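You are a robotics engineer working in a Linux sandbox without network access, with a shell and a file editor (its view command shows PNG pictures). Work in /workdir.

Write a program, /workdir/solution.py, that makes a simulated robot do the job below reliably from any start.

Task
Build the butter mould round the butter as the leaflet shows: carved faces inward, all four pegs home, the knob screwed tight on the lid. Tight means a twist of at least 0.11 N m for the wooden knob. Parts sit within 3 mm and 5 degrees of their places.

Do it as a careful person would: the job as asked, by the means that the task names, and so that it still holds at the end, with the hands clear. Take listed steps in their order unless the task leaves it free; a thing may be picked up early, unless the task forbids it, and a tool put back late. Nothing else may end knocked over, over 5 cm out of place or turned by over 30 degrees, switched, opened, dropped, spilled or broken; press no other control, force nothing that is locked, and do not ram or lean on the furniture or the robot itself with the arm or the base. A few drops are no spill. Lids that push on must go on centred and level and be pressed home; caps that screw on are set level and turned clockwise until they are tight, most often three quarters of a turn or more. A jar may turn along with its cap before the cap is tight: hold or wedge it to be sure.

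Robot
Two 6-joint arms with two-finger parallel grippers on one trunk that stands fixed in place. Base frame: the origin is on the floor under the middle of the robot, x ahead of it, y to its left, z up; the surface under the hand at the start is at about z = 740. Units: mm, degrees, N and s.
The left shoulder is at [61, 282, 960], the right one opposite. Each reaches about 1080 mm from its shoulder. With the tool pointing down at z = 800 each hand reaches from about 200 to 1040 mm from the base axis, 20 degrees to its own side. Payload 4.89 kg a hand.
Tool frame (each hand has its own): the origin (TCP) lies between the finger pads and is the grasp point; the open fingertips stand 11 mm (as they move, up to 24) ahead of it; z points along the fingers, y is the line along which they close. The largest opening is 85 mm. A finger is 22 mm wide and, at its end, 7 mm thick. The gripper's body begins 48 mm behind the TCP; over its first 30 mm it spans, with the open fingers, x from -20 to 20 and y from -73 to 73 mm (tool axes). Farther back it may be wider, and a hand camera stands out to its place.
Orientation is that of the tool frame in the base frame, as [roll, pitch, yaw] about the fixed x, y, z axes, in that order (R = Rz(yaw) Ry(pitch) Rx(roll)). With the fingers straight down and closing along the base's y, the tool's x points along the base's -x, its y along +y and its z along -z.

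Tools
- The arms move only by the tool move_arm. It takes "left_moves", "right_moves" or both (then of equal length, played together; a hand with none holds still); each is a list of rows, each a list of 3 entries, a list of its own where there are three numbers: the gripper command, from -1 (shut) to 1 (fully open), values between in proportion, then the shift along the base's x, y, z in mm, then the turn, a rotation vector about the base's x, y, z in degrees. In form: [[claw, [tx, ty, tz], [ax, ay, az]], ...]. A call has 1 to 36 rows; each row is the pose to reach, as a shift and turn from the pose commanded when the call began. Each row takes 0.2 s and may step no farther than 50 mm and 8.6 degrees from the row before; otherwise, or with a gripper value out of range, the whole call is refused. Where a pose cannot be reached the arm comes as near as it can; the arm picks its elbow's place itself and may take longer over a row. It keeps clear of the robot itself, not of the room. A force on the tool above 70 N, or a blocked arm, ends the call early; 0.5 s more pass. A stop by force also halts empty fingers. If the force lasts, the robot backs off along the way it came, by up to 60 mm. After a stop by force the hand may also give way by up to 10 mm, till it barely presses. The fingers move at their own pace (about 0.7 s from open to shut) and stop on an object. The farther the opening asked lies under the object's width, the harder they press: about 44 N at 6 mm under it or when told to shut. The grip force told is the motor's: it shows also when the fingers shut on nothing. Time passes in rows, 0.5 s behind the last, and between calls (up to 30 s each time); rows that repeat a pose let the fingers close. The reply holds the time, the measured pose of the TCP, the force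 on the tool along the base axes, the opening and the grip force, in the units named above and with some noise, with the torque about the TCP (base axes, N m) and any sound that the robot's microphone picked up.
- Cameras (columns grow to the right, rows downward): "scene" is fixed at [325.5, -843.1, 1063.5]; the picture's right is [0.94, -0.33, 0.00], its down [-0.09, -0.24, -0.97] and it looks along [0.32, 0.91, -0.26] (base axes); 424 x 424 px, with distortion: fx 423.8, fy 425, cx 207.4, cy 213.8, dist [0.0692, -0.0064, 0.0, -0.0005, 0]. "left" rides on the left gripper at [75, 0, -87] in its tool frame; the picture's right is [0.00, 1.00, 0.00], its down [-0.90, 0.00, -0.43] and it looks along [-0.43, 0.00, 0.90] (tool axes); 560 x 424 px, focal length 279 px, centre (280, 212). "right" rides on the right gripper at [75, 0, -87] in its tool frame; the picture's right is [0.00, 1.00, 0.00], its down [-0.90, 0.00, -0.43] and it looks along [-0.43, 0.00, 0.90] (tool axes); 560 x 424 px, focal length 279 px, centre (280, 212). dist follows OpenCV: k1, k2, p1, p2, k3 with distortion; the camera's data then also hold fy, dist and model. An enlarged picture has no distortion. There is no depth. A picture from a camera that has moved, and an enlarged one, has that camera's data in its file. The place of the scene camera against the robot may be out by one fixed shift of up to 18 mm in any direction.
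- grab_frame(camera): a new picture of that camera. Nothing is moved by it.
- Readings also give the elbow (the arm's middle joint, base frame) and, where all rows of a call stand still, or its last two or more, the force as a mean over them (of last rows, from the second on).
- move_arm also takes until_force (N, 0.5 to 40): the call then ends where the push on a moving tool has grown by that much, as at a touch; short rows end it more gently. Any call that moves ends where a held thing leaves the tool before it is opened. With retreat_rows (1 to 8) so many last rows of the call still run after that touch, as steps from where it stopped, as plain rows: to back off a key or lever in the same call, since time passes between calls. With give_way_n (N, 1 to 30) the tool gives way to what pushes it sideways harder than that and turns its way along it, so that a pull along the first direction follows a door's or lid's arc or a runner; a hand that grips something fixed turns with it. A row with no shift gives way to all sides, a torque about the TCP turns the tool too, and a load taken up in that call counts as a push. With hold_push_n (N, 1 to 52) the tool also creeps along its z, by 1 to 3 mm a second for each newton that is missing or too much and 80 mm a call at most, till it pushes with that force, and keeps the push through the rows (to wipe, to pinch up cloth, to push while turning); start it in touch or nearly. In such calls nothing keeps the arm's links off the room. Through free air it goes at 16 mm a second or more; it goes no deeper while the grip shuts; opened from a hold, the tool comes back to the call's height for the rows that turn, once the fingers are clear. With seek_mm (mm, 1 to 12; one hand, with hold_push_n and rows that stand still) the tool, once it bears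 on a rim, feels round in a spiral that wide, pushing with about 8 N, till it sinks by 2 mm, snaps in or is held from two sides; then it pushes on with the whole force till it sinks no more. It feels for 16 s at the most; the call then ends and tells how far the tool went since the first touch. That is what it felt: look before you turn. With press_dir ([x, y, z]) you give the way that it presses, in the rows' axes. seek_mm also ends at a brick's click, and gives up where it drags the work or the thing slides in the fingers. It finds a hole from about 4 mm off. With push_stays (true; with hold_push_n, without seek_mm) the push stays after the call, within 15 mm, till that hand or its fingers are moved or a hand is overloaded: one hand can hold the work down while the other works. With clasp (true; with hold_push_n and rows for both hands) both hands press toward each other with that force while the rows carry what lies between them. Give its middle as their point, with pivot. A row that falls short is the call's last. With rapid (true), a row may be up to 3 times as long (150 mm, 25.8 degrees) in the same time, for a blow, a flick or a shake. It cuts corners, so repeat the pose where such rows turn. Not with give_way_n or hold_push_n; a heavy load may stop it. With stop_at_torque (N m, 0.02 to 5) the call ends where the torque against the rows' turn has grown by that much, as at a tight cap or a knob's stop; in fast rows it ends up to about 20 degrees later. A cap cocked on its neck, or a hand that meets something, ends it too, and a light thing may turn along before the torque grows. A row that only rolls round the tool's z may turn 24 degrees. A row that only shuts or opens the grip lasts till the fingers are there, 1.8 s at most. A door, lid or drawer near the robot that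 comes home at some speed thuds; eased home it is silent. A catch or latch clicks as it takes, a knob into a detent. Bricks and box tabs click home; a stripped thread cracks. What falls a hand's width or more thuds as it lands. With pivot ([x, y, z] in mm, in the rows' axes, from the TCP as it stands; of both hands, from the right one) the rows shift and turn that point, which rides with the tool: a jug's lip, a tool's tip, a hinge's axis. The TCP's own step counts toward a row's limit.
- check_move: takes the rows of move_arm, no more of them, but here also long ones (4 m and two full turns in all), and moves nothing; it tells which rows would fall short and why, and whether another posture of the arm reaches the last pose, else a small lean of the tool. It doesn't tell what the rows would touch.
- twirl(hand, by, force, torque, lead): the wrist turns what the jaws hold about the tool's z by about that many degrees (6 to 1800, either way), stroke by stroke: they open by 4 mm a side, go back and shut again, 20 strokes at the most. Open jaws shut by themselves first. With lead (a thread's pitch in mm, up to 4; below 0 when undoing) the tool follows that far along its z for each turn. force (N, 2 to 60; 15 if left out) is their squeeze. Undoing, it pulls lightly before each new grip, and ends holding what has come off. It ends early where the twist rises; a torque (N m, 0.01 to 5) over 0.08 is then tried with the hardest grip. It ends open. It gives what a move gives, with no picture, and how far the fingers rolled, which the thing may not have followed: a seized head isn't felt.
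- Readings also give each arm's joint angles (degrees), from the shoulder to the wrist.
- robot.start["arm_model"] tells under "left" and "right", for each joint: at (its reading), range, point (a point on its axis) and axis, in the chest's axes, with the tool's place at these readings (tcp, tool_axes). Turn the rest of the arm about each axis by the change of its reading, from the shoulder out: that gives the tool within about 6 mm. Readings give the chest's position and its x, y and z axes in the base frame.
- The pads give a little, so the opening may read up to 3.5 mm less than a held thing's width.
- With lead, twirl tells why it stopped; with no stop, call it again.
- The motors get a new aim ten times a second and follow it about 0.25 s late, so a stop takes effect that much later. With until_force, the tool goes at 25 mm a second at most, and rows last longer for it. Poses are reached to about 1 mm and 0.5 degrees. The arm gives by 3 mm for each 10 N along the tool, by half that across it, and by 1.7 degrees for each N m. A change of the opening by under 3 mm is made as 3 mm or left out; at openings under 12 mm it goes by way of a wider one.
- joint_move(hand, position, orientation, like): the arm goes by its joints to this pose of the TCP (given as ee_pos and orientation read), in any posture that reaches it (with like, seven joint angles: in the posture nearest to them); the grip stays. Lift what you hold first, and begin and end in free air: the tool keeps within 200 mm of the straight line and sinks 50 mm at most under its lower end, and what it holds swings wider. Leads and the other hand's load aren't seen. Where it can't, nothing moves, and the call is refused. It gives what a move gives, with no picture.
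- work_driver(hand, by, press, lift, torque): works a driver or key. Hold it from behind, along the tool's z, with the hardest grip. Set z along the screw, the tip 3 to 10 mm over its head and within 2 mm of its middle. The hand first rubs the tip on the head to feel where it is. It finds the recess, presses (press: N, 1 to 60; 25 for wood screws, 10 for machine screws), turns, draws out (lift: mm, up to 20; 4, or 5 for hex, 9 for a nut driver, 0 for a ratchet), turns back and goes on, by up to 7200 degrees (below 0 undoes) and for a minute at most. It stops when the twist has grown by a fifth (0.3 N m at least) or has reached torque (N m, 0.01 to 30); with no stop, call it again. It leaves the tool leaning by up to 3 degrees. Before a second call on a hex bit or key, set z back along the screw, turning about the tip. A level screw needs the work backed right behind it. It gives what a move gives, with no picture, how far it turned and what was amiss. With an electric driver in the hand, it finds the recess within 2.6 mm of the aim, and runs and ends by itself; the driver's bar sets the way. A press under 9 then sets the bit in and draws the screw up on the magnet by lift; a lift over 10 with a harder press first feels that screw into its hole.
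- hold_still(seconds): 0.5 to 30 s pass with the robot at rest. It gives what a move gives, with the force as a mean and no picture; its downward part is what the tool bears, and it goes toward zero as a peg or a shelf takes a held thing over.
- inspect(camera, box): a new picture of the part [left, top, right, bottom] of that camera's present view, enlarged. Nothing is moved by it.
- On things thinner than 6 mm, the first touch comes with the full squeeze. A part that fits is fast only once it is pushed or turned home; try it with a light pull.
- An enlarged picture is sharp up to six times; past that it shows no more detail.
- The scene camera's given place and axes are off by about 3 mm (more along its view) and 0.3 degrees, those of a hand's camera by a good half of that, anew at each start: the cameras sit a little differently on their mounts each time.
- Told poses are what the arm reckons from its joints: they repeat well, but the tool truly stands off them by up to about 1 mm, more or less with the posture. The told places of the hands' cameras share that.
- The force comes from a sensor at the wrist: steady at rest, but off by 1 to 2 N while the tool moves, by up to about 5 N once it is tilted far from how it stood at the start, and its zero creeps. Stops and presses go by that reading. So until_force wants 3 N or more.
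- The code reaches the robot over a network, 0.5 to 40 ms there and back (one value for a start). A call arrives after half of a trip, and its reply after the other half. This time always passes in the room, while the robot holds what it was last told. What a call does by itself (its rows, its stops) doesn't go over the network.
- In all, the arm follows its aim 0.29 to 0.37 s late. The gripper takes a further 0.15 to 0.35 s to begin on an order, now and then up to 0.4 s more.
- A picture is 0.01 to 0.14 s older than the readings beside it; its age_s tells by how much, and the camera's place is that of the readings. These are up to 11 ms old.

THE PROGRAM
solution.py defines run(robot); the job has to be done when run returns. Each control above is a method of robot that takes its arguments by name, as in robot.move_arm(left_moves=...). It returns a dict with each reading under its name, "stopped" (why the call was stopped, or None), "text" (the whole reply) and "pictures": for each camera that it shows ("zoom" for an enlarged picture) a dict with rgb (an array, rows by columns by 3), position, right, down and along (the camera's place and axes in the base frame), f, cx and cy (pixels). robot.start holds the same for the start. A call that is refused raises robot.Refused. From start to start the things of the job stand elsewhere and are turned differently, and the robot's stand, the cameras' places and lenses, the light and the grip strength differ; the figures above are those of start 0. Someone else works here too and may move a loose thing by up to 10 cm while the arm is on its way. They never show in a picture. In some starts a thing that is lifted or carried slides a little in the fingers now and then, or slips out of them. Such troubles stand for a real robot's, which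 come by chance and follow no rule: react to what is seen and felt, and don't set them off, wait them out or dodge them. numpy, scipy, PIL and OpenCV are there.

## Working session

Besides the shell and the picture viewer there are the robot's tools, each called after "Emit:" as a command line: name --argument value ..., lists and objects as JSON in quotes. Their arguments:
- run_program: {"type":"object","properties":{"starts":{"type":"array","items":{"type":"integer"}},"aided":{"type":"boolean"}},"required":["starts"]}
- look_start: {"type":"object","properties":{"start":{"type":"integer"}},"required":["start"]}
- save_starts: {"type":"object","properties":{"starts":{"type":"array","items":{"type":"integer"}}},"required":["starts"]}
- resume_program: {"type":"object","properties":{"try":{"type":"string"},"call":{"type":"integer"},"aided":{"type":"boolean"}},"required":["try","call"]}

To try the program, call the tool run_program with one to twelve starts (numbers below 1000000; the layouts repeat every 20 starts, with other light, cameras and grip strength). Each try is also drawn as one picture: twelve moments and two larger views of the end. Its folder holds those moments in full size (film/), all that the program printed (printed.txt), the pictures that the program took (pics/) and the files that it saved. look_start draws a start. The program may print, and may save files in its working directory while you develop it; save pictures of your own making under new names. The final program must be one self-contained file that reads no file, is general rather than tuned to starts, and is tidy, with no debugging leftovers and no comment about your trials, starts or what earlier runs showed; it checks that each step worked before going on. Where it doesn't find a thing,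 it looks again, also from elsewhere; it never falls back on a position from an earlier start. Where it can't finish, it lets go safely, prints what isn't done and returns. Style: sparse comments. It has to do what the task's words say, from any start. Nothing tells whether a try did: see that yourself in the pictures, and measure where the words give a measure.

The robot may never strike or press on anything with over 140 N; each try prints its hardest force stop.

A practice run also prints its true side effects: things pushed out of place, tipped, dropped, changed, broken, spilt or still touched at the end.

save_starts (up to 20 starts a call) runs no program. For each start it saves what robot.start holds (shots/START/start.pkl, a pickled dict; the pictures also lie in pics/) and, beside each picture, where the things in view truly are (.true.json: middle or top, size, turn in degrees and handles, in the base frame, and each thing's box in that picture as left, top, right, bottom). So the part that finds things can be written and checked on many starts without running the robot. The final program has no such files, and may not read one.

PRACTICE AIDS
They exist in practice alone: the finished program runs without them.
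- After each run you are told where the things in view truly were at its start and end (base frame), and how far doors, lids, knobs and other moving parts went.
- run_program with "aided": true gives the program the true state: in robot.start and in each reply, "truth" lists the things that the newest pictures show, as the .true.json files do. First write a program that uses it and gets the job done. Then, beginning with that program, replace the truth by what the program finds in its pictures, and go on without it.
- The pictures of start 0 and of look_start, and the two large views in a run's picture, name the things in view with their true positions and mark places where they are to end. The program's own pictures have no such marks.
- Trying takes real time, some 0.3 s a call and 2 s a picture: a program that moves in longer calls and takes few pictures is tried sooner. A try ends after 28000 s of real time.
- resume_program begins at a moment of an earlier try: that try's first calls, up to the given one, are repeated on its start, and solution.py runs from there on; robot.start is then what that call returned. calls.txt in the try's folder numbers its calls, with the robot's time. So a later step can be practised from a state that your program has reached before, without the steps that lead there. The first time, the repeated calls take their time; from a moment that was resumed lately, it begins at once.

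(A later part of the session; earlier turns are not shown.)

```bash
cd /workdir; cat src/b_vision.py
```

```text
# ---------------------------------------------------------------- vision

def lookup(image, pixels):
    flat = (pixels.reshape(1, -1, 2) - 0.5).astype(np.float32)
    chunks = [cv2.remap(image, flat[:, k:k + 30000], None, cv2.INTER_LINEAR)
              for k in range(0, flat.shape[1], 30000)]
    return np.concatenate(chunks, axis=1).reshape(pixels.shape[:-1] + image.shape[2:])


def edge_field(image, blur, spread):
    """Edge directions as doubled angles, with a length near 1 at any clear edge."""
    smooth = cv2.GaussianBlur(image, (0, 0), blur)
    gy, gx = np.gradient(smooth, axis=(0, 1))
    xx, yy, xy = (gx * gx).sum(2), (gy * gy).sum(2), (gx * gy).sum(2)
    floor = (1.2 + 0.016 * smooth.mean(2)) ** 2
    field = np.dstack([xx - yy, 2 * xy]) / (xx + yy + floor)[..., None]
    return cv2.GaussianBlur(field, (0, 0), spread)


def hue_of(image):
    """Redness and yellowness of each pixel, taking the greyest things in view as neutral."""
    logs = np.log(image + 4)
    hue = logs[..., :2] - logs[..., 1:]
    lit = hue[image[..., 1] >= min(50, np.median(image[..., 1]))]
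    warmth = lit.sum(1)
    return np.moveaxis(hue - np.median(lit[warmth <= np.percentile(warmth, 40)], axis=0), 2, 0)


def doubled(normals):
    return np.stack([normals[..., 0] ** 2 - normals[..., 1] ** 2, 2 * normals[..., 0] * normals[..., 1]], -1)


class View:
    """A picture, the camera's pose, and the gripper that hides a part of it."""

    def __init__(self, picture, mount, hand, width):
        self.rgb = picture["rgb"].astype(np.float32)
        self.size = np.array(self.rgb.shape[1::-1])
        self.focal = picture["f"]
        self.centre = np.array([picture["cx"], picture["cy"]])
        self.told = np.eye(4)
        self.told[:3, :3] = Rotation.from_matrix(
            np.column_stack([picture[axis] for axis in ("right", "down", "along")])).as_matrix()
        self.told[:3, 3] = picture["position"]
        self.camera = self.told @ mount
        self.hand = hand
        self.gripper = [planes_of(points) for points in gripper_solids(width)]
        self.smooth = cv2.GaussianBlur(self.rgb, (0, 0), 0.9)
        self.field = edge_field(self.rgb, 1.1, 2.5)
        self.hue = hue_of(self.smooth)

    def project(self, points, camera=None):
        camera = self.camera if camera is None else camera
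        local = (points - camera[:3, 3]) @ camera[:3, :3]
        return self.centre + self.focal * local[..., :2] / np.maximum(local[..., 2:], 1)

    def clear(self, points, others=()):
        """Which points are in the picture with nothing in front of them."""
        pixels = self.project(points)
        keep = ((pixels > 4) & (pixels < self.size - 4)).all(1)
        for solids, frame in [(self.gripper, self.hand)] + [(shape.solids, at) for shape, at in others]:
            back = inv(frame)
            eye, local = carry(back, self.camera[:3, 3]), carry(back, points)
            for planes in solids:
                keep &= ~hidden_by(planes, eye, local)
        return keep

    def samples(self, shape, at, others=()):
        """The shape's visible edge points, in its own frame, and the edges' normals in the picture."""
        index = shape.seen_from(carry(inv(at), self.camera[:3, 3]))
        index = index[self.clear(carry(at, shape.points[index]), others)]
        points = shape.points[index]
        run = self.project(carry(at, points + 0.5 * shape.along[index])) - self.project(carry(at, points))
        length = norm(run, axis=1)
        share = np.minimum(1, length / (0.7 * length.max(initial=1e-9)))
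        keep = np.diff(np.floor(np.cumsum(share)), prepend=0) > 0
        return points[keep], (run[:, ::-1] * (1, -1))[keep] / length[keep, None]

    def edges(self, pixels, normals, reach):
        """The offset along each normal to the likeliest edge, and how clear that edge is (0 to 1)."""
        steps = np.arange(-reach - 1.5, reach + 1.6, 0.5)
        profile = lookup(self.smooth, pixels[:, None] + steps[:, None] * normals[:, None])
        slope = norm(profile[:, 4:] - profile[:, :-4], axis=2) / 2
        slope /= 1.2 + 0.016 * profile.mean((1, 2))[:, None]
        before, here, after = slope[:, :-2], slope[:, 1:-1], slope[:, 2:]
        steps = steps[3:-3]
        worth = np.where((here >= before) & (here > after), np.sqrt(here) * np.exp(-(steps / reach) ** 2), 0)
        rows, best = np.arange(len(pixels)), worth.argmax(1)
        before, here, after = before[rows, best], here[rows, best], after[rows, best]
        offset = steps[best] + np.clip(0.25 * (after - before) / (2 * here - before - after + 1e-6), -0.25, 0.25)
        return offset, np.where(worth[rows, best] > 0, here ** 2 / (here ** 2 + 0.6), 0)

    def likeness(self, stuff):
        """How well each pixel's hue fits the material (0 to 1)."""
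        red, yellow = self.hue
        margin = {"wood": np.minimum(yellow - 0.01, yellow - red + 0.06),
                  "butter": yellow - 2 * red,
                  "walnut": np.minimum(red - 0.07, red - 0.55 * yellow)}.get(stuff, np.ones_like(red))
        return np.clip(margin / 0.07, 0, 1).astype(np.float32)


class Fit:
    """A shape's pose as fitted to a view, with the share of its edges that were found."""

    def __init__(self, at, score=0.0, matches=None):
        self.at, self.score, self.matches = at, score, matches
        self.count = 0 if matches is None else len(matches[0])


def refine(view, shape, frame, rest, step, sigma, others):
    """Fits the pose frame @ nudge(step) @ rest; sigma is how far each of the six may stray."""
    free = np.flatnonzero(sigma)
    probes = np.vstack([np.zeros(6), 0.05 * np.eye(6)[free]])
    step = step.copy()
    for index, reach in enumerate((5, 4, 3, 2.5, 2, 2, 2)):
        at = frame @ nudge(step) @ rest
        if index in (0, 2, 5):
            points, normals = view.samples(shape, at, others)
            if len(points) < 12:
                return Fit(at)
        poses = frame @ nudge(step + probes) @ rest
        pixels = view.project(points @ poses[:, :3, :3].transpose(0, 2, 1) + poses[:, None, :3, 3])
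        offset, clarity = view.edges(pixels[0], normals, reach)
        slopes = ((pixels[1:] - pixels[0]) * normals).sum(2).T / 0.05
        change = np.zeros(len(free))
        for _ in range(4):
            miss = offset - slopes @ change
            weight = clarity / (1 + (miss / (0.3 * reach)) ** 2) ** 2
            prior = 4.0 / sigma[free] ** 2
            change = np.linalg.solve(slopes.T @ (weight[:, None] * slopes) + np.diag(prior),
                                     slopes.T @ (weight * offset) - prior * step[free])
        step[free] += change
    tolerance = 1.0 + 0.25 * view.focal / norm(carry(at, shape.middle) - view.camera[:3, 3])
    score = np.mean(clarity * np.exp(-(miss / tolerance) ** 2))
    return Fit(frame @ nudge(step) @ rest, score, (points, normals, pixels[0] + offset[:, None] * normals, weight))


def fit(view, shape, guess, span, others=(), frame=None, slack=0.0):
    """Searches round the guess, span being the range of each shift and turn in the given frame.

    Those with no span may still give by slack.
    """
    frame = guess if frame is None else frame
    rest = inv(frame) @ guess
    span = np.array(span, float)
    points, normals = view.samples(shape, guess, others)
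    if len(points) < 12:
        return Fit(guess)
    points, normals = points[::len(points) // 150 + 1], normals[::len(points) // 150 + 1]
    trials = np.random.default_rng(0).triangular(-1, 0, 1, (min(4000, 25 ** np.count_nonzero(span)), 6)) * span
    poses = frame @ nudge(trials) @ rest
    pixels = view.project(points @ poses[:, :3, :3].transpose(0, 2, 1) + poses[:, None, :3, 3])
    support = (lookup(view.field, pixels) * doubled(normals)).sum(2).mean(1)
    starts = [np.zeros(6)]
    for _ in range(5):
        best = support.argmax()
        starts.append(trials[best])
        support[norm(pixels - pixels[best], axis=2).max(1) < 5] = -1
        if support.max() < 0:
            break
    sigma = np.where(span > 0, span, slack)
    fits = [refine(view, shape, frame, rest, start, sigma, others) for start in starts]

    def merit(found):
        strayed = norm(view.project(carry(found.at, points)) - view.project(carry(guess, points)), axis=1).mean()
        return found.score * min(1, found.count / len(points)) - min(0.08, 0.02 * strayed)

    best = max(fits, key=merit)
    core = carry(best.at, shape.core)
    core = core[view.clear(core, others)]
    if len(core):
        best.score *= min(1, lookup(view.likeness(shape.stuff), view.project(core)).mean() / 0.7)
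    return best


def detect(view, shape, rest, centre, radius, others=(), turns=180, limit=6):
    """Fits of a shape that stands as in rest, shifted and turned to anywhere near the centre."""
    reach = norm(carry(rest, shape.corners)[:, :2], axis=1).max()
    scale = 1.0 if reach < 45 else 2.0
    margin = int(reach / scale) + 4
    ticks = np.arange(-int(radius / scale) - margin, int(radius / scale) + margin + 1) * scale
    grid = np.dstack(np.meshgrid(centre[0] + ticks, centre[1] + ticks))
    index = shape.seen_from(carry(inv(rest), (0, 0, 1e5)))
    points, along = carry(rest, shape.points[index]), shape.along[index] @ rest[:3, :3].T
    level = np.abs(along[:, 2]) < 0.3
    points, along = points[level], along[level, :2] / norm(along[level, :2], axis=1, keepdims=True)

    def flattened(image, height):
        return lookup(image, view.project(np.dstack([grid, np.full(grid.shape[:2], height)])))

    top = points[:, 2].max()
    tiers = np.round((top - points[:, 2]) / 7)
    size = [cv2.getOptimalDFTSize(len(ticks))] * 2
    layers = []
    for tier in np.unique(tiers):
        if np.mean(tiers == tier) > 0.12:
            field = edge_field(flattened(view.smooth, points[tiers == tier, 2].mean()), 0.8, 0.9)
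            layers.append((tiers == tier, np.fft.fft2((field @ (1, 1j)).astype(np.complex64), size)))
    best, best_yaw = np.zeros((len(ticks),) * 2), np.zeros((len(ticks),) * 2)
    for yaw in np.arange(0, turns, np.degrees(2.4 * scale / reach)):
        turn = pose(yaw=yaw)[:2, :2]
        spectrum = 0
        for chosen, layer in layers:
            stamp = np.zeros(size, np.complex64)
            column, row = np.round(points[chosen, :2] @ turn.T / scale).astype(int).T
            np.add.at(stamp, (row, column), -doubled(along[chosen] @ turn.T) @ (1, 1j))
            spectrum = spectrum + layer * np.conj(np.fft.fft2(stamp))
        support = np.fft.ifft2(spectrum).real[:len(ticks), :len(ticks)] / len(points)
        best_yaw[support > best] = yaw
        best = np.maximum(best, support)
    best *= cv2.blur(flattened(view.likeness(shape.stuff), carry(rest, shape.corners)[:, 2].max()), (5, 5))
    best[norm(grid - centre[:2], axis=2) > radius] = 0
    fits = []
    for _ in range(limit):
        peak = np.unravel_index(best.argmax(), best.shape)
        if best[peak] < 0.12:
            break
        frame = pose(*grid[peak], TABLE, best_yaw[peak])
        best[norm(grid - grid[peak], axis=2) < 9] = 0
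        guess = frame @ pose(z=-TABLE) @ rest
        found = fit(view, shape, guess, (5, 5, 0, 0, 0, 5 if turns > 1 else 0), others, frame)
        if found.count:
            fits.append(found)
    fits.sort(key=lambda found: -found.score)
    return [found for k, found in enumerate(fits) if all(apart(found.at, other.at) > 35 for other in fits[:k])]


def calibrate(views, fits):
    """The camera's offset on its mount and the bed's pose that best explain several views of the bed."""
    start = pose(*fits[0].at[:2, 3], TABLE, yaw_of(fits[0].at))
    sigma = np.array([2, 2, 2, 0.25, 0.25, 0.25, 20, 20, 0.3, 0.08, 0.08, 5])

    def misses(values):
        mount, bed = nudge(values[:6]), start @ nudge(values[6:])
        rows = []
        for view, found in zip(views, fits):
            points, normals, pixels, weight = found.matches
            miss = ((view.project(carry(bed, points), view.told @ mount) - pixels) * normals).sum(1)
            rows.append(miss * np.sqrt(weight))
        return np.concatenate(rows)

    values = least_squares(lambda v: np.concatenate([misses(v), 3 * v / sigma]), np.zeros(12)).x
    return nudge(values[:6]), start @ nudge(values[6:]), np.sqrt(np.mean(misses(values) ** 2))
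```

```bash
cd /workdir; cat src/c_hand.py; cat src/z_debug.py
```

```text
# ---------------------------------------------------------------- hands

CRUISE = 965.0


class Hand:
    """One arm: straight moves, the fingers and the camera."""

    def __init__(self, robot, side):
        self.robot, self.side = robot, side
        self.sign = 1 if side == "left" else -1
        self.mount = np.eye(4)
        self.read(robot.start)
        self.aim, self.opening = self.at, 85.0
        self.wide = self.view_of(robot.start["pictures"][side])
        self.lens = inv(self.at) @ self.wide.told
        self.load = None

    def read(self, reply):
        side = self.side
        self.at = pose(*reply[side + "_ee_pos"], *reply[side + "_orientation"][::-1]) @ FLIP
        self.width = reply[side + "_grip_width"]
        self.squeeze = reply[side + "_finger_force"]
        self.stopped = reply["stopped"]

    def heading(self, target):
        """The yaw at which the last joint is at zero with the hand at the target."""
        x, y = target[0, 3] - 60, target[1, 3] - 420 * self.sign
        return np.degrees(np.arctan2(y, x) + self.sign * np.arcsin(127 / max(np.hypot(x, y), 150)))

    def wrist(self, target):
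        return wrap(yaw_of(target) - self.heading(target))

    def easiest(self, targets):
        return min(targets, key=lambda target: abs(self.wrist(target)))

    def send(self, poses, **stops):
        claw = float(np.clip(self.opening / 42.5 - 1, -1, 1))
        rows = [[claw, (at[:3, 3] - self.aim[:3, 3]).tolist(), turn_of(at @ inv(self.aim)).tolist()] for at in poses]
        self.read(self.robot.move_arm(**{self.side + "_moves": rows}, **stops))

    def path(self, target, step):
        """The next rows toward the target, turning the way the wrist can go, and whether they reach it."""
        start = self.aim
        turn = self.heading(target) + self.wrist(target) - self.heading(start) - self.wrist(start)
        lean = turn_of(pose(yaw=-turn) @ target @ inv(start))
        shift = target[:3, 3] - start[:3, 3]
        count = int(max(norm(shift) / step, (abs(turn) + norm(lean)) / 8)) + 1
        poses = []
        for share in np.arange(1, count + 1) / count:
            at = pose(yaw=turn * share) @ nudge(np.r_[0, 0, 0, lean * share]) @ start
            at[:3, 3] = start[:3, 3] + shift * share
            poses.append(at)
        limit = 20 if abs(turn) > 150 else 34
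        return poses[:limit], count <= limit

    def check_grip(self):
        if abs(self.width - self.load.kind.width) > 3 or self.squeeze < 0.8:
            load, self.load = self.load, None
            raise Dropped(load.kind, self.at)

    def handle_stop(self):
        """Goes on after a stop only if the load merely slid in the fingers."""
        self.aim = self.at
        if not (self.load and "left the tool" in self.stopped):
            raise Trouble("the %s arm was stopped: %s" % (self.side, self.stopped))
        self.send([self.aim])
        self.check_grip()

    def go(self, target, step=45.0, settle=0):
        """Moves through free air."""
        for _ in range(10):
            poses, last = self.path(target, min(step, self.load.kind.pace) if self.load else step)
            self.send(poses + poses[-1:] * settle)
            self.aim = poses[-1]
            error = self.at[:3, 3] - self.aim[:3, 3]
            if self.stopped:
                self.handle_stop()
            elif norm(error) > 2 or norm(turn_of(self.at @ inv(self.aim))) > 1.2:
                self.aim = self.at
            else:
                self.aim = pose(*error / 3) @ self.aim
                if last:
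                    return
        raise Trouble("the %s arm cannot reach its place" % self.side)

    def feel(self, target, force, step=4.0):
        """Moves until it touches something; returns how far short of the target it ended."""
        way = (target - self.aim)[:3, 3]
        way /= norm(way) + 1e-9
        last = False
        while not last:
            poses, last = self.path(target, step)
            self.send(poses, until_force=force)
            if not self.stopped:
                self.aim = poses[-1]
            elif "as was asked" in self.stopped:
                self.aim = pose(*way * (way @ (self.at - self.aim)[:3, 3])) @ self.aim
                break
            else:
                self.handle_stop()
                last = False
        return way @ (target - self.at)[:3, 3]

    def grip(self, opening):
        self.opening = opening
        self.send([self.aim])

    def grip_softly(self, width):
        """Ends on the jaws' smallest step, asking no less than they reach, so that they do not drive on."""
        for gap in (0.8, 0.6, 0.3, 0, -0.3, -1, -2, -3):
            self.grip(width + 6)
            self.grip(width + gap)
            start = self.width
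            for step in (2.1, 2.3, 2.5, 2.8):
                self.grip(start - step)
                if self.width < start - 1:
                    break
            if self.squeeze > 2.1:
                return

    def rise(self, height=CRUISE, step=45.0):
        if self.aim[2, 3] < height - 3:
            self.go(raised(self.aim, height - self.aim[2, 3]), step)

    def travel(self, target, opening=None):
        """Goes up, across and down to the target, and comes to rest there."""
        far = apart(self.aim, target) > 12 or norm(turn_of(target @ inv(self.aim))) > 12
        if far:
            self.rise()
        if opening is not None and not self.load:
            self.opening = opening
        if far and target[2, 3] < CRUISE - 3:
            self.go(raised(target, CRUISE - target[2, 3]))
        self.go(target, settle=2)

    def park(self):
        spot = pose(400, 480 * self.sign, 1080)
        if apart(self.aim, spot) > 10:
            self.travel(spot, 85)

    def view_of(self, picture):
        return View(picture, self.mount, self.at, self.width)

    def look(self, points=None):
        """A picture, enlarged round the points if any are given."""
        if points is not None:
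            pixels = self.wide.project(points, self.at @ self.lens)
            low, high = np.maximum(pixels.min(0) - 25, 0), np.minimum(pixels.max(0) + 25, self.wide.size)
            if (high - low).min() > 40 and ((high - low) / self.wide.size).max() < 0.8:
                reply = self.robot.inspect(camera=self.side, box=[int(edge) for edge in (*low, *high)])
                return self.view_of(reply["pictures"]["zoom"])
        return self.view_of(self.robot.grab_frame(camera=self.side)["pictures"][self.side])




# ---- development hooks
import pickle, time, sys
np.set_printoptions(precision=1, suppress=True, linewidth=200)
_D = dict(n=0, view=None, truth=None, depth=0, t=0, calls=0, fits=[], t0=time.time())
_NAMES = {id(v): k for k, v in list(globals().items()) if isinstance(v, Shape)}
def _v6(T): return np.r_[T[:3, 3], yaw_of(T), tilt_of(T)]
def _flush():
    if _D['view'] is not None:
        pickle.dump(dict(_D['view'], fits=_D['fits']), open('v%03d.pkl' % _D['n'], 'wb'))
    _D['fits'] = []
_view_of = Hand.view_of
def view_of(self, picture):
    _flush(); _D['n'] += 1
    _D['view'] = dict(pic={k: v for k, v in picture.items()}, mount=self.mount, hand=self.at, width=self.width, truth=_D['truth'], side=self.side)
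    print('  view %d t=%.0f call %d %s at' % (_D['n'], _D['t'], _D['calls'], self.side), _v6(self.at), 'w', self.width, 'ff', self.squeeze, 'f %.0f' % picture['f'])
    return _view_of(self, picture)
Hand.view_of = view_of
_TN = dict(BED='marble bed', SLAB='marble bed', END='end board', SIDE='carved side', BUTTER='cold butter', PEG='locking peg', LID='mould lid', KNOB='wooden knob')
def _err(shape, at):
    c = carry(at, shape.middle); n = _NAMES.get(id(shape))
    tt = [t for t in _D['truth'] or [] if t['name'] == _TN.get(n)]
    if not tt: return ''
    t = min(tt, key=lambda t: norm(c - t['centre']))
    return 'err %s yaw %.1f tilt %s' % (c - t['centre'], wrap(yaw_of(at) - t['yaw'], 180), t['tilt'])
_fit = fit
def fit(view, shape, guess, span, others=(), frame=None, *a, **k):
    f = _fit(view, shape, guess, span, others, frame, *a, **k)
    if not _D['depth']:
        fr = guess if frame is None else frame
        d = inv(fr) @ f.at @ inv(guess) @ fr
        print('    fit %-6s %.2f/%d d' % (_NAMES.get(id(shape)), f.score, f.count), np.r_[d[:3, 3], turn_of(d)], _err(shape, f.at))
        _D['fits'].append(dict(name=_NAMES.get(id(shape)), at=f.at, score=f.score, matches=f.matches, guess=guess, span=span, frame=frame, others=[(_NAMES.get(id(s)), T) for s, T in others], k=k))
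    return f
_detect = detect
def detect(view, shape, *a, **k):
    _D['depth'] += 1
    fs = _detect(view, shape, *a, **k)
    _D['depth'] -= 1
    print('    detect', _NAMES.get(id(shape)), *['%.2f/%d@%d,%d' % (f.score, f.count, *f.at[:2, 3]) for f in fs])
    _D['fits'] += [dict(name=_NAMES.get(id(shape)), at=f.at, score=f.score, matches=f.matches, det=True) for f in fs]
    return fs
_cal = calibrate
def calibrate(v, f):
    m, b, e = _cal(v, f); print('    calib', m[:3, 3], turn_of(m).round(2).tolist(), _v6(b), 'rms %.2f' % e); return m, b, e
_feel = Hand.feel
def feel(self, target, force, *a, **k):
    r = _feel(self, target, force, *a, **k); print('    feel short %.1f' % r, 'STOP' if self.stopped else '', 'off', (self.at - target)[:3, 3], 'F', _D['F'][self.side], 'call', _D['calls']); return r
Hand.feel = feel
_grip = Hand.grip
def grip(self, o):
    _grip(self, o); print('    grip %.1f -> w %.1f ff %.1f' % (o, self.width, self.squeeze))
Hand.grip = grip
def _wrapm(name):
    o = getattr(Job, name)
    def w(self, hand, *a, **k):
        print('>', name, hand.side, *[x for x in a if isinstance(x, (int, str))], 't=%.0f call %d real %.0f' % (_D['t'], _D['calls'], time.time() - _D['t0']))
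        r = o(self, hand, *a, **k)
        if name == 'review': print('   ', *['%s %s' % (n, _v6(p.at)[[0, 1, 3]]) for n, p in self.pieces.items()])
        return r
    setattr(Job, name, w)
for _n in dir(Job):
    if _n.startswith('add_') or _n in ('push_side', 'thread_side', 'review', 'fetch', 'calibrate_camera', 'find_bed', 'close_sides', 'stand_up', 'set_aside'): _wrapm(_n)
class _Spy:
    def __init__(s, r): s._r = r; s.start = r.start; s.Refused = r.Refused
    def __getattr__(s, n):
        def call(**k):
            r = getattr(s._r, n)(**k); _D['calls'] += 1
            if r.get('pictures'): _D['truth'] = r.get('truth')
            if 't' in r: _D['t'] = r['t']
            if 'left_force' in r: _D['F'] = dict(left=r['left_force'], right=r['right_force'])
            ex = [l for l in r['text'].split('\n') if not l.startswith(('left', 'right', 'chest', 't:')) and 'as was asked' not in l and 'of its own' not in l and l]
            if ex and n not in ('grab_frame', 'inspect'): print('    !! call', _D['calls'], 't', _D['t'], n, ex, r.get('left_grip_width'), r.get('right_grip_width'))
            return r
        return call
_run = run
def run(robot):
    _D['truth'] = robot.start.get('truth')
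    try: _run(_Spy(robot))
    finally:
        _flush(); print("real %.0f" % (time.time() - _D["t0"]))
```

```bash
cd /workdir; cat src/d_job.py
```

```text
# ---------------------------------------------------------------- the job

class Kind:
    """A sort of part: how it stands at first, how it is gripped and how far it may stray on the bed.

    foot is the height of its foot over the table, tips that of the fingertips over its foot.
    """

    def __init__(self, name, shape, foot, width, tips, yaws, play, offset=0.0, pace=45.0):
        self.name, self.shape, self.width, self.pace = name, shape, width, pace
        self.rest = pose(z=TABLE + foot)
        self.play = np.array([play[0], play[1], 0, 0, 0, play[2]])
        self.height = shape.bounds[:, 2].max()
        self.grasps = [pose(yaw=yaw) @ pose(offset, 0, tips + finger_reach(width)) for yaw in yaws]


END_BOARD = Kind("end board", END, 8, 16, 45, (90, -90), (1.5, 8, 2))
COLD_BUTTER = Kind("butter", BUTTER, 4, 50, 22, (0, 180), (4, 4, 3), pace=25)
CARVED_SIDE = Kind("carved side", SIDE, 8, 16, 47, (0, 180), (6, 8, 3), offset=-15)
LOCKING_PEG = Kind("peg", PEG, 7, 11, 60.5, (0, 180), (3, 3, 4))
MOULD_LID = Kind("lid", LID, 0, 54, 12.8, (0, 180), (3, 3, 3))
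WOODEN_KNOB = Kind("knob", KNOB, 0, 35.5, 21, range(0, 360, 30), (3, 3, 0))

HALF_TURN = pose(yaw=180)
SEEN, SURE = 0.5, 0.62
THREAD_PITCH = 1.25
KNOB_TORQUE = 0.25


class Load:
    """A held part, its pose in the hand and where it was picked up."""

    def __init__(self, kind, seat, source):
        self.kind, self.seat, self.source = kind, seat, source


class Piece:
    """A part that is on the bed, and its pose in the bed's frame."""

    def __init__(self, kind, at):
        self.kind, self.at = kind, at
        self.seen = False


class Job:
    def __init__(self, robot):
        self.robot = robot
        self.hands = {side: Hand(robot, side) for side in ("left", "right")}
        self.bed = None
        self.pieces = {}
        self.leads = collections.defaultdict(list)
        self.misses = collections.Counter()

    def take_turn(self, side):
        for name, hand in self.hands.items():
            if name != side:
                hand.park()
        return self.hands[side]

    # ---- looking

    def obstacles(self, hand, but=None, bed=None):
        bed = self.bed if bed is None else bed
        things = [(piece.kind.shape, bed @ piece.at) for piece in self.pieces.values() if piece is not but]
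        if hand.load:
            things.append((hand.load.kind.shape, hand.at @ hand.load.seat))
        return things

    @staticmethod
    def lookouts(hand):
        spots = [(x, y * hand.sign, 1080, 0) for x, y in ((500, 280), (700, 280), (820, 400), (560, 20), (560, 500))]
        spots += [(x, y * hand.sign, 1040, 70 * hand.sign) for y in (420, 160) for x in (450, 620, 780)]
        return [pose(*spot) for spot in spots]

    def find_bed(self, hand):
        first = pose(580, 0, 1060) if self.bed is None else pose(*self.bed[:2, 3], 1060)
        for lookout in [first, first @ pose(yaw=60 * hand.sign)] + self.lookouts(hand):
            hand.travel(lookout, 85)
            view = hand.look()
            held = self.obstacles(hand)[len(self.pieces):]
            for slab in detect(view, SLAB, pose(z=TABLE), lookout[:2, 3], 280, held, limit=4):
                guess = slab.at
                if self.bed is not None and abs(wrap(yaw_of(guess) - yaw_of(self.bed))) > 90:
                    guess = guess @ HALF_TURN
                found = fit(view, BED, guess, (5, 5, 2, 0, 0, 2), self.obstacles(hand, bed=guess))
                if found.score > SURE and found.count > 50:
                    self.bed = pose(*found.at[:2, 3], TABLE, yaw_of(found.at))
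                    return
        raise Trouble("the marble bed was not found")

    def calibrate_camera(self, hand):
        if self.bed is None:
            self.find_bed(hand)
        poses = [self.bed @ pose(z=200, yaw=yaw) for yaw in (0, 90, 180, 270)]
        poses = sorted(sorted(poses, key=lambda at: abs(hand.wrist(at)))[:3], key=hand.wrist)
        views, fits = [], []
        hand.travel(poses[0], 85)
        for at in poses:
            hand.go(at, settle=2)
            views.append(hand.look())
            fits.append(fit(views[-1], BED, self.bed, (7, 7, 4, 0, 0, 2), slack=0.7))
        if min(found.score for found in fits) > SURE:
            mount, bed, error = calibrate(views, fits)
            if error < 0.6:
                hand.mount, self.bed = mount, pose(*bed[:2, 3], TABLE, yaw_of(bed))
                return
        self.bed = None
        raise Trouble("the %s camera could not be calibrated" % hand.side)

    def measure(self, hand, view, names=()):
        """Updates the bed and the named pieces from a view; False if the bed is not where it was."""
        found = fit(view, BED, self.bed, (3, 3, 0, 0, 0, 1), self.obstacles(hand))
        if found.score < SURE or found.count < 25:
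            return False
        self.bed = found.at
        for name in names:
            piece = self.pieces[name]
            guess, others = self.bed @ piece.at, self.obstacles(hand, piece)
            found = fit(view, piece.kind.shape, guess, piece.kind.play, others)
            if found.score < SURE:
                farther = fit(view, piece.kind.shape, guess, 3 * piece.kind.play, others)
                found = farther if farther.score > found.score + 0.15 else found
            piece.seen = found.score > SEEN
            if piece.seen:
                piece.at = inv(self.bed) @ found.at
        return True

    def review(self, hand, turn=0):
        """Measures the mould from above."""
        for _ in range(3):
            hand.travel(hand.easiest([self.bed @ pose(z=215, yaw=turn + yaw) for yaw in (0, 180)]), 85)
            if self.measure(hand, hand.look(), list(self.pieces)):
                return
            self.find_bed(hand)
        raise Trouble("the mould could not be measured")

    def on_mould(self, at):
        local = inv(self.bed) @ at
        return abs(local[0, 3]) < 110 and abs(local[1, 3]) < 90

    # ---- picking

    def candidates(self, hand, kind):
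        """Places where such a part seems to be: those seen before, then from a search."""
        leads = self.leads[kind]
        lookouts, second_looks = self.lookouts(hand), 2
        while leads or lookouts:
            if leads:
                at = leads.pop(0)
                yield at
                if second_looks:
                    second_looks -= 1
                    leads.clear()
                    lookouts.insert(0, pose(*at[:2, 3], 1040))
                continue
            lookout = lookouts.pop(0)
            hand.travel(lookout, 85)
            fits = detect(hand.look(), kind.shape, kind.rest, lookout[:2, 3], 330, self.obstacles(hand),
                          turns=1 if kind is WOODEN_KNOB else 180, limit=8)
            leads += [found.at for found in fits
                      if found.score > SURE and found.count > 30 and not self.on_mould(found.at)]
            if kind is CARVED_SIDE:
                leads.sort(key=lambda at: at[0, 3])

    def carved_way(self, hand, at):
        """The side's pose with its carved face toward its -y, or None if no carving shows."""
        for guess in sorted((at, at @ HALF_TURN), key=lambda face: -face[0, 1]):
            hand.travel(guess @ pose(0, -90, 190, 90), 85)
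            view = hand.look(carry(guess, SIDE.bounds))
            if fit(view, CARVED_FACE, guess, (4, 3, 2, 0, 0, 2)).score > SEEN + 0.05:
                return guess
        return None

    def fetch(self, hand, kind, goals):
        """Finds and picks up a part, with a grasp that lets the wrist bring it to one of the goals."""
        if hand.load:
            return
        for at in self.candidates(hand, kind):
            if kind is CARVED_SIDE:
                at = self.carved_way(hand, at)
                if at is None:
                    continue
            grasps = sorted(kind.grasps, key=lambda g: max(
                abs(hand.wrist(at @ g)), min(abs(hand.wrist(self.bed @ goal @ g)) for goal in goals)))
            grasp = grasps[3 * self.misses[kind] % 9 if kind is WOODEN_KNOB else 0]
            at = self.close_in(hand, kind, at, grasp)
            if at is not None:
                self.take(hand, kind, at, grasp)
                hand.go(raised(hand.aim, 40), 15)
                hand.rise()
                return
        raise Trouble("no %s was found" % kind.name)

    def close_in(self, hand, kind, at, grasp):
        """Measures the part from just above it."""
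        hand.travel(raised(at @ grasp, kind.height - grasp[2, 3] + 50), kind.width + 14)
        view = hand.look(carry(at, kind.shape.bounds))
        found = fit(view, kind.shape, at, (7, 7, 0, 0, 0, 3 * kind.play[5]), self.obstacles(hand))
        return found.at if found.score > SURE else None

    def take(self, hand, kind, at, grasp):
        """Lowers the open fingers round the part and shuts them."""
        target = at @ grasp
        hand.travel(raised(target, kind.height - grasp[2, 3] + 30), kind.width + 14)
        if hand.feel(target, 6, 5) > 2:
            self.misses[kind] += 1
            raise Trouble("the fingers met something beside the %s" % kind.name)
        if kind is COLD_BUTTER:
            hand.grip_softly(51)
        else:
            hand.grip(0)
        if abs(hand.width - kind.width) > 3:
            hand.grip(kind.width + 14)
            raise Trouble("the fingers missed the %s" % kind.name)
        x, _, z = (inv(hand.at) @ target)[:3, 3]
        hand.load = Load(kind, pose(x, 0, z) @ inv(grasp), at)

    @staticmethod
    def check_load(hand, view):
        """Sees whether the part has slid in the fingers: straight down, or else in any way."""
        hand.check_grip()
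        load = hand.load
        guess = hand.at @ load.seat
        sunk = fit(view, load.kind.shape, guess, (0, 0, 12, 0, 0, 0), frame=hand.at, slack=0.15)
        if sunk.score < SURE + 0.05:
            swung = fit(view, load.kind.shape, guess, (8, 0, 15, 0, 20, 0), frame=hand.at, slack=0.15)
            if swung.score > max(sunk.score + 0.15, SURE):
                load.seat = inv(hand.at) @ swung.at
                return
        drop = (inv(hand.at) @ sunk.at - load.seat)[2, 3]
        if sunk.score > SEEN and abs(drop) > 1.5:
            load.seat = raised(load.seat, drop)

    # ---- placing

    def hover(self, hand, goal, height, names, turns):
        """Holds the part above its goal, measures both, and returns the hand's pose at the goal.

        goal() gives the part's place in the bed's frame from the latest measurements.
        """
        def target():
            return hand.easiest([self.bed @ goal() @ pose(yaw=yaw) @ inv(hand.load.seat) for yaw in turns])

        for _ in range(5):
            before = target()
            hand.travel(raised(before, height))
            view = hand.look()
            self.check_load(hand, view)
            if not self.measure(hand, view, names):
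                self.find_bed(hand)
                continue
            change = inv(before) @ target()
            if norm(change[:2, 3]) < 3 and norm(turn_of(change)) < 2:
                return target()
        raise Trouble("the %s does not come to rest over its place" % hand.load.kind.name)

    def seat(self, hand, goal, start, force, names=(), turns=(0, 180), margin=3.5):
        """Lowers the held part from start mm above its place until it bears there.

        Where it sticks higher than the margin, it is tried a little farther along the fingers' faces.
        """
        for shift in (0, 0, 2, -2, 4, -4):
            target = self.hover(hand, goal, start + 8, names, turns) @ pose(shift)
            hand.go(raised(target, start), 20, settle=1)
            if hand.feel(raised(target, 5), force, 3) < 1.5:
                hand.feel(raised(target, -5 - force / 2), force, 1.2 if force > 4 else 0.8)
            if (hand.at - target)[2, 3] < margin:
                hand.check_grip()
                return
            hand.go(raised(target, start + 8), 15)
        raise Trouble("the %s does not go into its place" % hand.load.kind.name)

    @staticmethod
    def release(hand):
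        width, hand.load = hand.load.kind.width, None
        hand.grip(width + 10)
        hand.go(raised(hand.aim, 35), 15)

    def confirm(self, hand, name, kind, goal, tolerance):
        """Looks, from two sides if need be, whether the part that was let go is in its place."""
        piece = self.pieces[name] = Piece(kind, goal())
        for turn in (0, 90):
            self.review(hand, turn)
            off = inv(goal()) @ piece.at
            if piece.seen and (np.abs(off[:2, 3]) < tolerance).all() and abs(yaw_of(off)) < 4:
                return
        del self.pieces[name]
        if piece.seen:
            self.leads[kind].insert(0, self.bed @ piece.at)
        raise Trouble("the %s is not in its place" % kind.name)

    def add_end(self, hand, sx):
        def slot():
            return pose(SLOT_X * sx, 0, MARBLE_TOP)

        self.fetch(hand, END_BOARD, [slot(), slot() @ HALF_TURN])
        self.seat(hand, slot, 20, 16)
        self.release(hand)
        self.confirm(hand, "end %+d" % sx, END_BOARD, slot, (2, 5))

    def add_butter(self, hand):
        def base():
            return pose(z=BASE_TOP)

        self.fetch(hand, COLD_BUTTER, [base(), base() @ HALF_TURN])
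        self.seat(hand, base, 72, 4, margin=10)
        self.release(hand)
        self.confirm(hand, "butter", COLD_BUTTER, base, (2.5, 2.5))

    def ends(self):
        return [self.pieces["end %+d" % sx].at for sx in (1, -1)]

    def side_place(self, sy, distance):
        """A side's pose in line with the tenons, at a distance from the middle of the end boards."""
        x = np.clip(np.mean([end[0, 3] for end in self.ends()]), -0.5, 0.5)
        y = max(sy * end[1, 3] for end in self.ends()) + distance
        return pose(x, sy * y, MARBLE_TOP, 0 if sy > 0 else 180)

    def add_side(self, hand, sy):
        """Stands a side on the marble, clear of the tenons."""
        def beside():
            return self.side_place(sy, TENON_TIP + 12)

        self.fetch(hand, CARVED_SIDE, [beside()])
        self.seat(hand, beside, 72, 5, ("end +1", "end -1"), turns=(0,), margin=25)
        self.release(hand)
        self.confirm(hand, "side %+d" % sy, CARVED_SIDE, beside, (20, 8))

    def thread_side(self, hand, sy):
        """Slides a standing side over the tenons, as far as the inner finger lets it."""
        piece = self.pieces["side %+d" % sy]
        if hand.load:
            self.release(hand)
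            self.review(hand)
        at, ends = self.bed @ piece.at, self.ends()
        grasp = min((pose(z=CARVED_SIDE.grasps[0][2, 3], yaw=yaw) for yaw in (0, 180)),
                    key=lambda g: abs(hand.wrist(at @ g)))
        self.take(hand, CARVED_SIDE, at, grasp)
        lined_up, threaded = self.side_place(sy, TENON_TIP + 10), self.side_place(sy, 58)
        if sy * piece.at[1, 3] > sy * lined_up[1, 3] - 4:
            hand.feel(self.bed @ lined_up @ inv(hand.load.seat), 8, 3)
        hand.feel(self.bed @ threaded @ inv(hand.load.seat), 6, 3)
        piece.at = inv(self.bed) @ hand.at @ hand.load.seat
        self.release(hand)
        self.review(hand)
        if sy * piece.at[1, 3] > min(sy * end[1, 3] for end in self.ends()) + TENON_TIP + 2:
            raise Trouble("the side does not go over the tenons")

    def push_side(self, hand, sy):
        """Pushes a side home with the fingertips, level with the base so that it does not tip."""
        piece = self.pieces["side %+d" % sy]
        lean, opening = 13.0, 45.0

        def fingertips(y, z):
            frame = self.bed @ pose(0, sy * (y + 8 + 10.6), z + 1.7, roll=-sy * lean)
            return hand.easiest([frame @ pose(z=finger_reach(opening), yaw=yaw) for yaw in (90, -90)])

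        start = sy * piece.at[1, 3] + 7
        hand.travel(fingertips(start, MARBLE_TOP + 80), opening)
        if (hand.feel(fingertips(start, MARBLE_TOP + 5), 6, 5) > 2
                or hand.feel(fingertips(start, MARBLE_TOP - 2.5), 4, 1.2) > 5):
            raise Trouble("the fingers met something beside the side")
        level = MARBLE_TOP + max((hand.at - fingertips(start, MARBLE_TOP))[2, 3], 0) + 1.8
        hand.go(fingertips(start, level))
        hand.feel(fingertips(SIDE_Y + 3, level), 8, 3)
        hand.feel(fingertips(SIDE_Y - 1.5, level), 5, 1)
        hand.go(fingertips(start, level + 5), 15)
        piece.at = pose(piece.at[0, 3], sy * SIDE_Y, MARBLE_TOP, 0 if sy > 0 else 180)
        self.review(hand)

    def slack(self, sy):
        """How far the side stands out from home, or hides the holes, at its worse end."""
        side = self.pieces["side %+d" % sy].at
        faces = sorted(carry(side, [(x, 8, 0) for x in both(SLOT_X)]), key=lambda point: -point[0])
        return max(sy * face[1] - SIDE_Y - 8 - min(0, sy * end[1, 3]) for face, end in zip(faces, self.ends()))

    def close_sides(self, hand):
        for _ in range(5):
            if max(self.slack(1), self.slack(-1)) < 1.5:
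                return
            self.push_side(hand, max((1, -1), key=lambda sy: sy * self.pieces["side %+d" % sy].at[1, 3]))
        if max(self.slack(1), self.slack(-1)) > 2.5:
            raise Trouble("the sides do not close")

    def add_peg(self, hand, sx, sy):
        end, side = "end %+d" % sx, "side %+d" % sy

        def hole():
            x, y, _ = carry(self.pieces[end].at, (0, sy * HOLE_Y, 0))
            face = sy * carry(self.pieces[side].at, (sy * x, 8, 0))[1]
            y = np.clip((face + sy * y + 6) / 2, sy * y - 0.5, sy * y + 1.5)
            return pose(x, sy * y, MARBLE_TOP + TENON_TOP - SHANK)

        self.fetch(hand, LOCKING_PEG, [hole(), hole() @ HALF_TURN])
        self.seat(hand, hole, 60, 14, (end, side), margin=2.5)
        self.release(hand)
        self.confirm(hand, "peg %+d %+d" % (sx, sy), LOCKING_PEG, hole, (4, 4))

    def add_lid(self, hand):
        walls = ("end +1", "end -1", "side +1", "side -1")

        def opening():
            sides = [self.pieces[name].at for name in walls[2:]]
            return pose(np.mean([end[0, 3] for end in self.ends()]), np.mean([side[1, 3] for side in sides]),
                        BASE_TOP + COLD_BUTTER.height, np.mean([wrap(yaw_of(side), 180) for side in sides]))

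        self.fetch(hand, MOULD_LID, [opening(), opening() @ HALF_TURN])
        self.seat(hand, opening, 36, 4, walls)
        self.release(hand)
        self.confirm(hand, "lid", MOULD_LID, opening, (3, 3))

    def twirl(self, hand, by):
        """Turns the knob on; True once it resists with the torque asked for."""
        start = hand.aim
        reply = self.robot.twirl(hand=hand.side, by=by, force=15, torque=KNOB_TORQUE, lead=THREAD_PITCH)
        hand.read(reply)
        hand.aim, hand.opening = hand.at, hand.width
        hand.go(raised(start, (hand.at - start)[2, 3]), settle=1)
        return "rose to the torque" in reply["text"]

    def add_knob(self, hand):
        def on_stud():
            return self.pieces["lid"].at @ pose(z=29.8)

        def screwed_down():
            return self.pieces["lid"].at @ pose(z=22.3)

        self.fetch(hand, WOODEN_KNOB, [on_stud() @ pose(yaw=yaw) for yaw in range(0, 360, 30)])
        self.seat(hand, on_stud, 30, 5, ("lid",), turns=range(0, 360, 30), margin=2.5)
        start, hand.load = hand.at, None
        if not any(self.twirl(hand, 720) for _ in range(6)) or not self.twirl(hand, 90):
            raise Trouble("the knob does not tighten")
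        sunk = (start - hand.at)[2, 3]
        hand.go(raised(hand.aim, 35), 15)
        self.confirm(hand, "knob", WOODEN_KNOB, screwed_down, (3, 3))
        print("sunk", sunk)

    # ---- the whole

    def attempt(self, step, hand, *where):
        for tries_left in range(3, -1, -1):
            try:
                return step(hand, *where)
            except Trouble as trouble:
                if not tries_left or isinstance(trouble, Dropped):
                    raise
                print("Trying again:", trouble)
                hand.rise()

    def build(self):
        left = self.take_turn("left")
        self.attempt(self.calibrate_camera, left)
        right = self.take_turn("right")
        self.attempt(self.calibrate_camera, right)
        for sx in (1, -1):
            self.attempt(self.add_end, right, sx)
        self.take_turn("left")
        self.attempt(self.add_butter, left)
        for sy in (1, -1):
            for step in (self.add_side, self.thread_side, self.push_side):
                self.attempt(step, left, sy)
        self.attempt(self.close_sides, left)
        self.take_turn("right")
        for sx, sy in ((1, 1), (-1, -1), (1, -1), (-1, 1)):
            self.attempt(self.add_peg, right, sx, sy)
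        self.attempt(self.add_lid, right)
        self.attempt(self.add_knob, right)
        right.park()


def run(robot):
    job = Job(robot)
    try:
        job.build()
        print("The mould is built.")
    except (Trouble, robot.Refused) as trouble:
        print("Not finished:", trouble)
        for hand in job.hands.values():
            hand.look()
```

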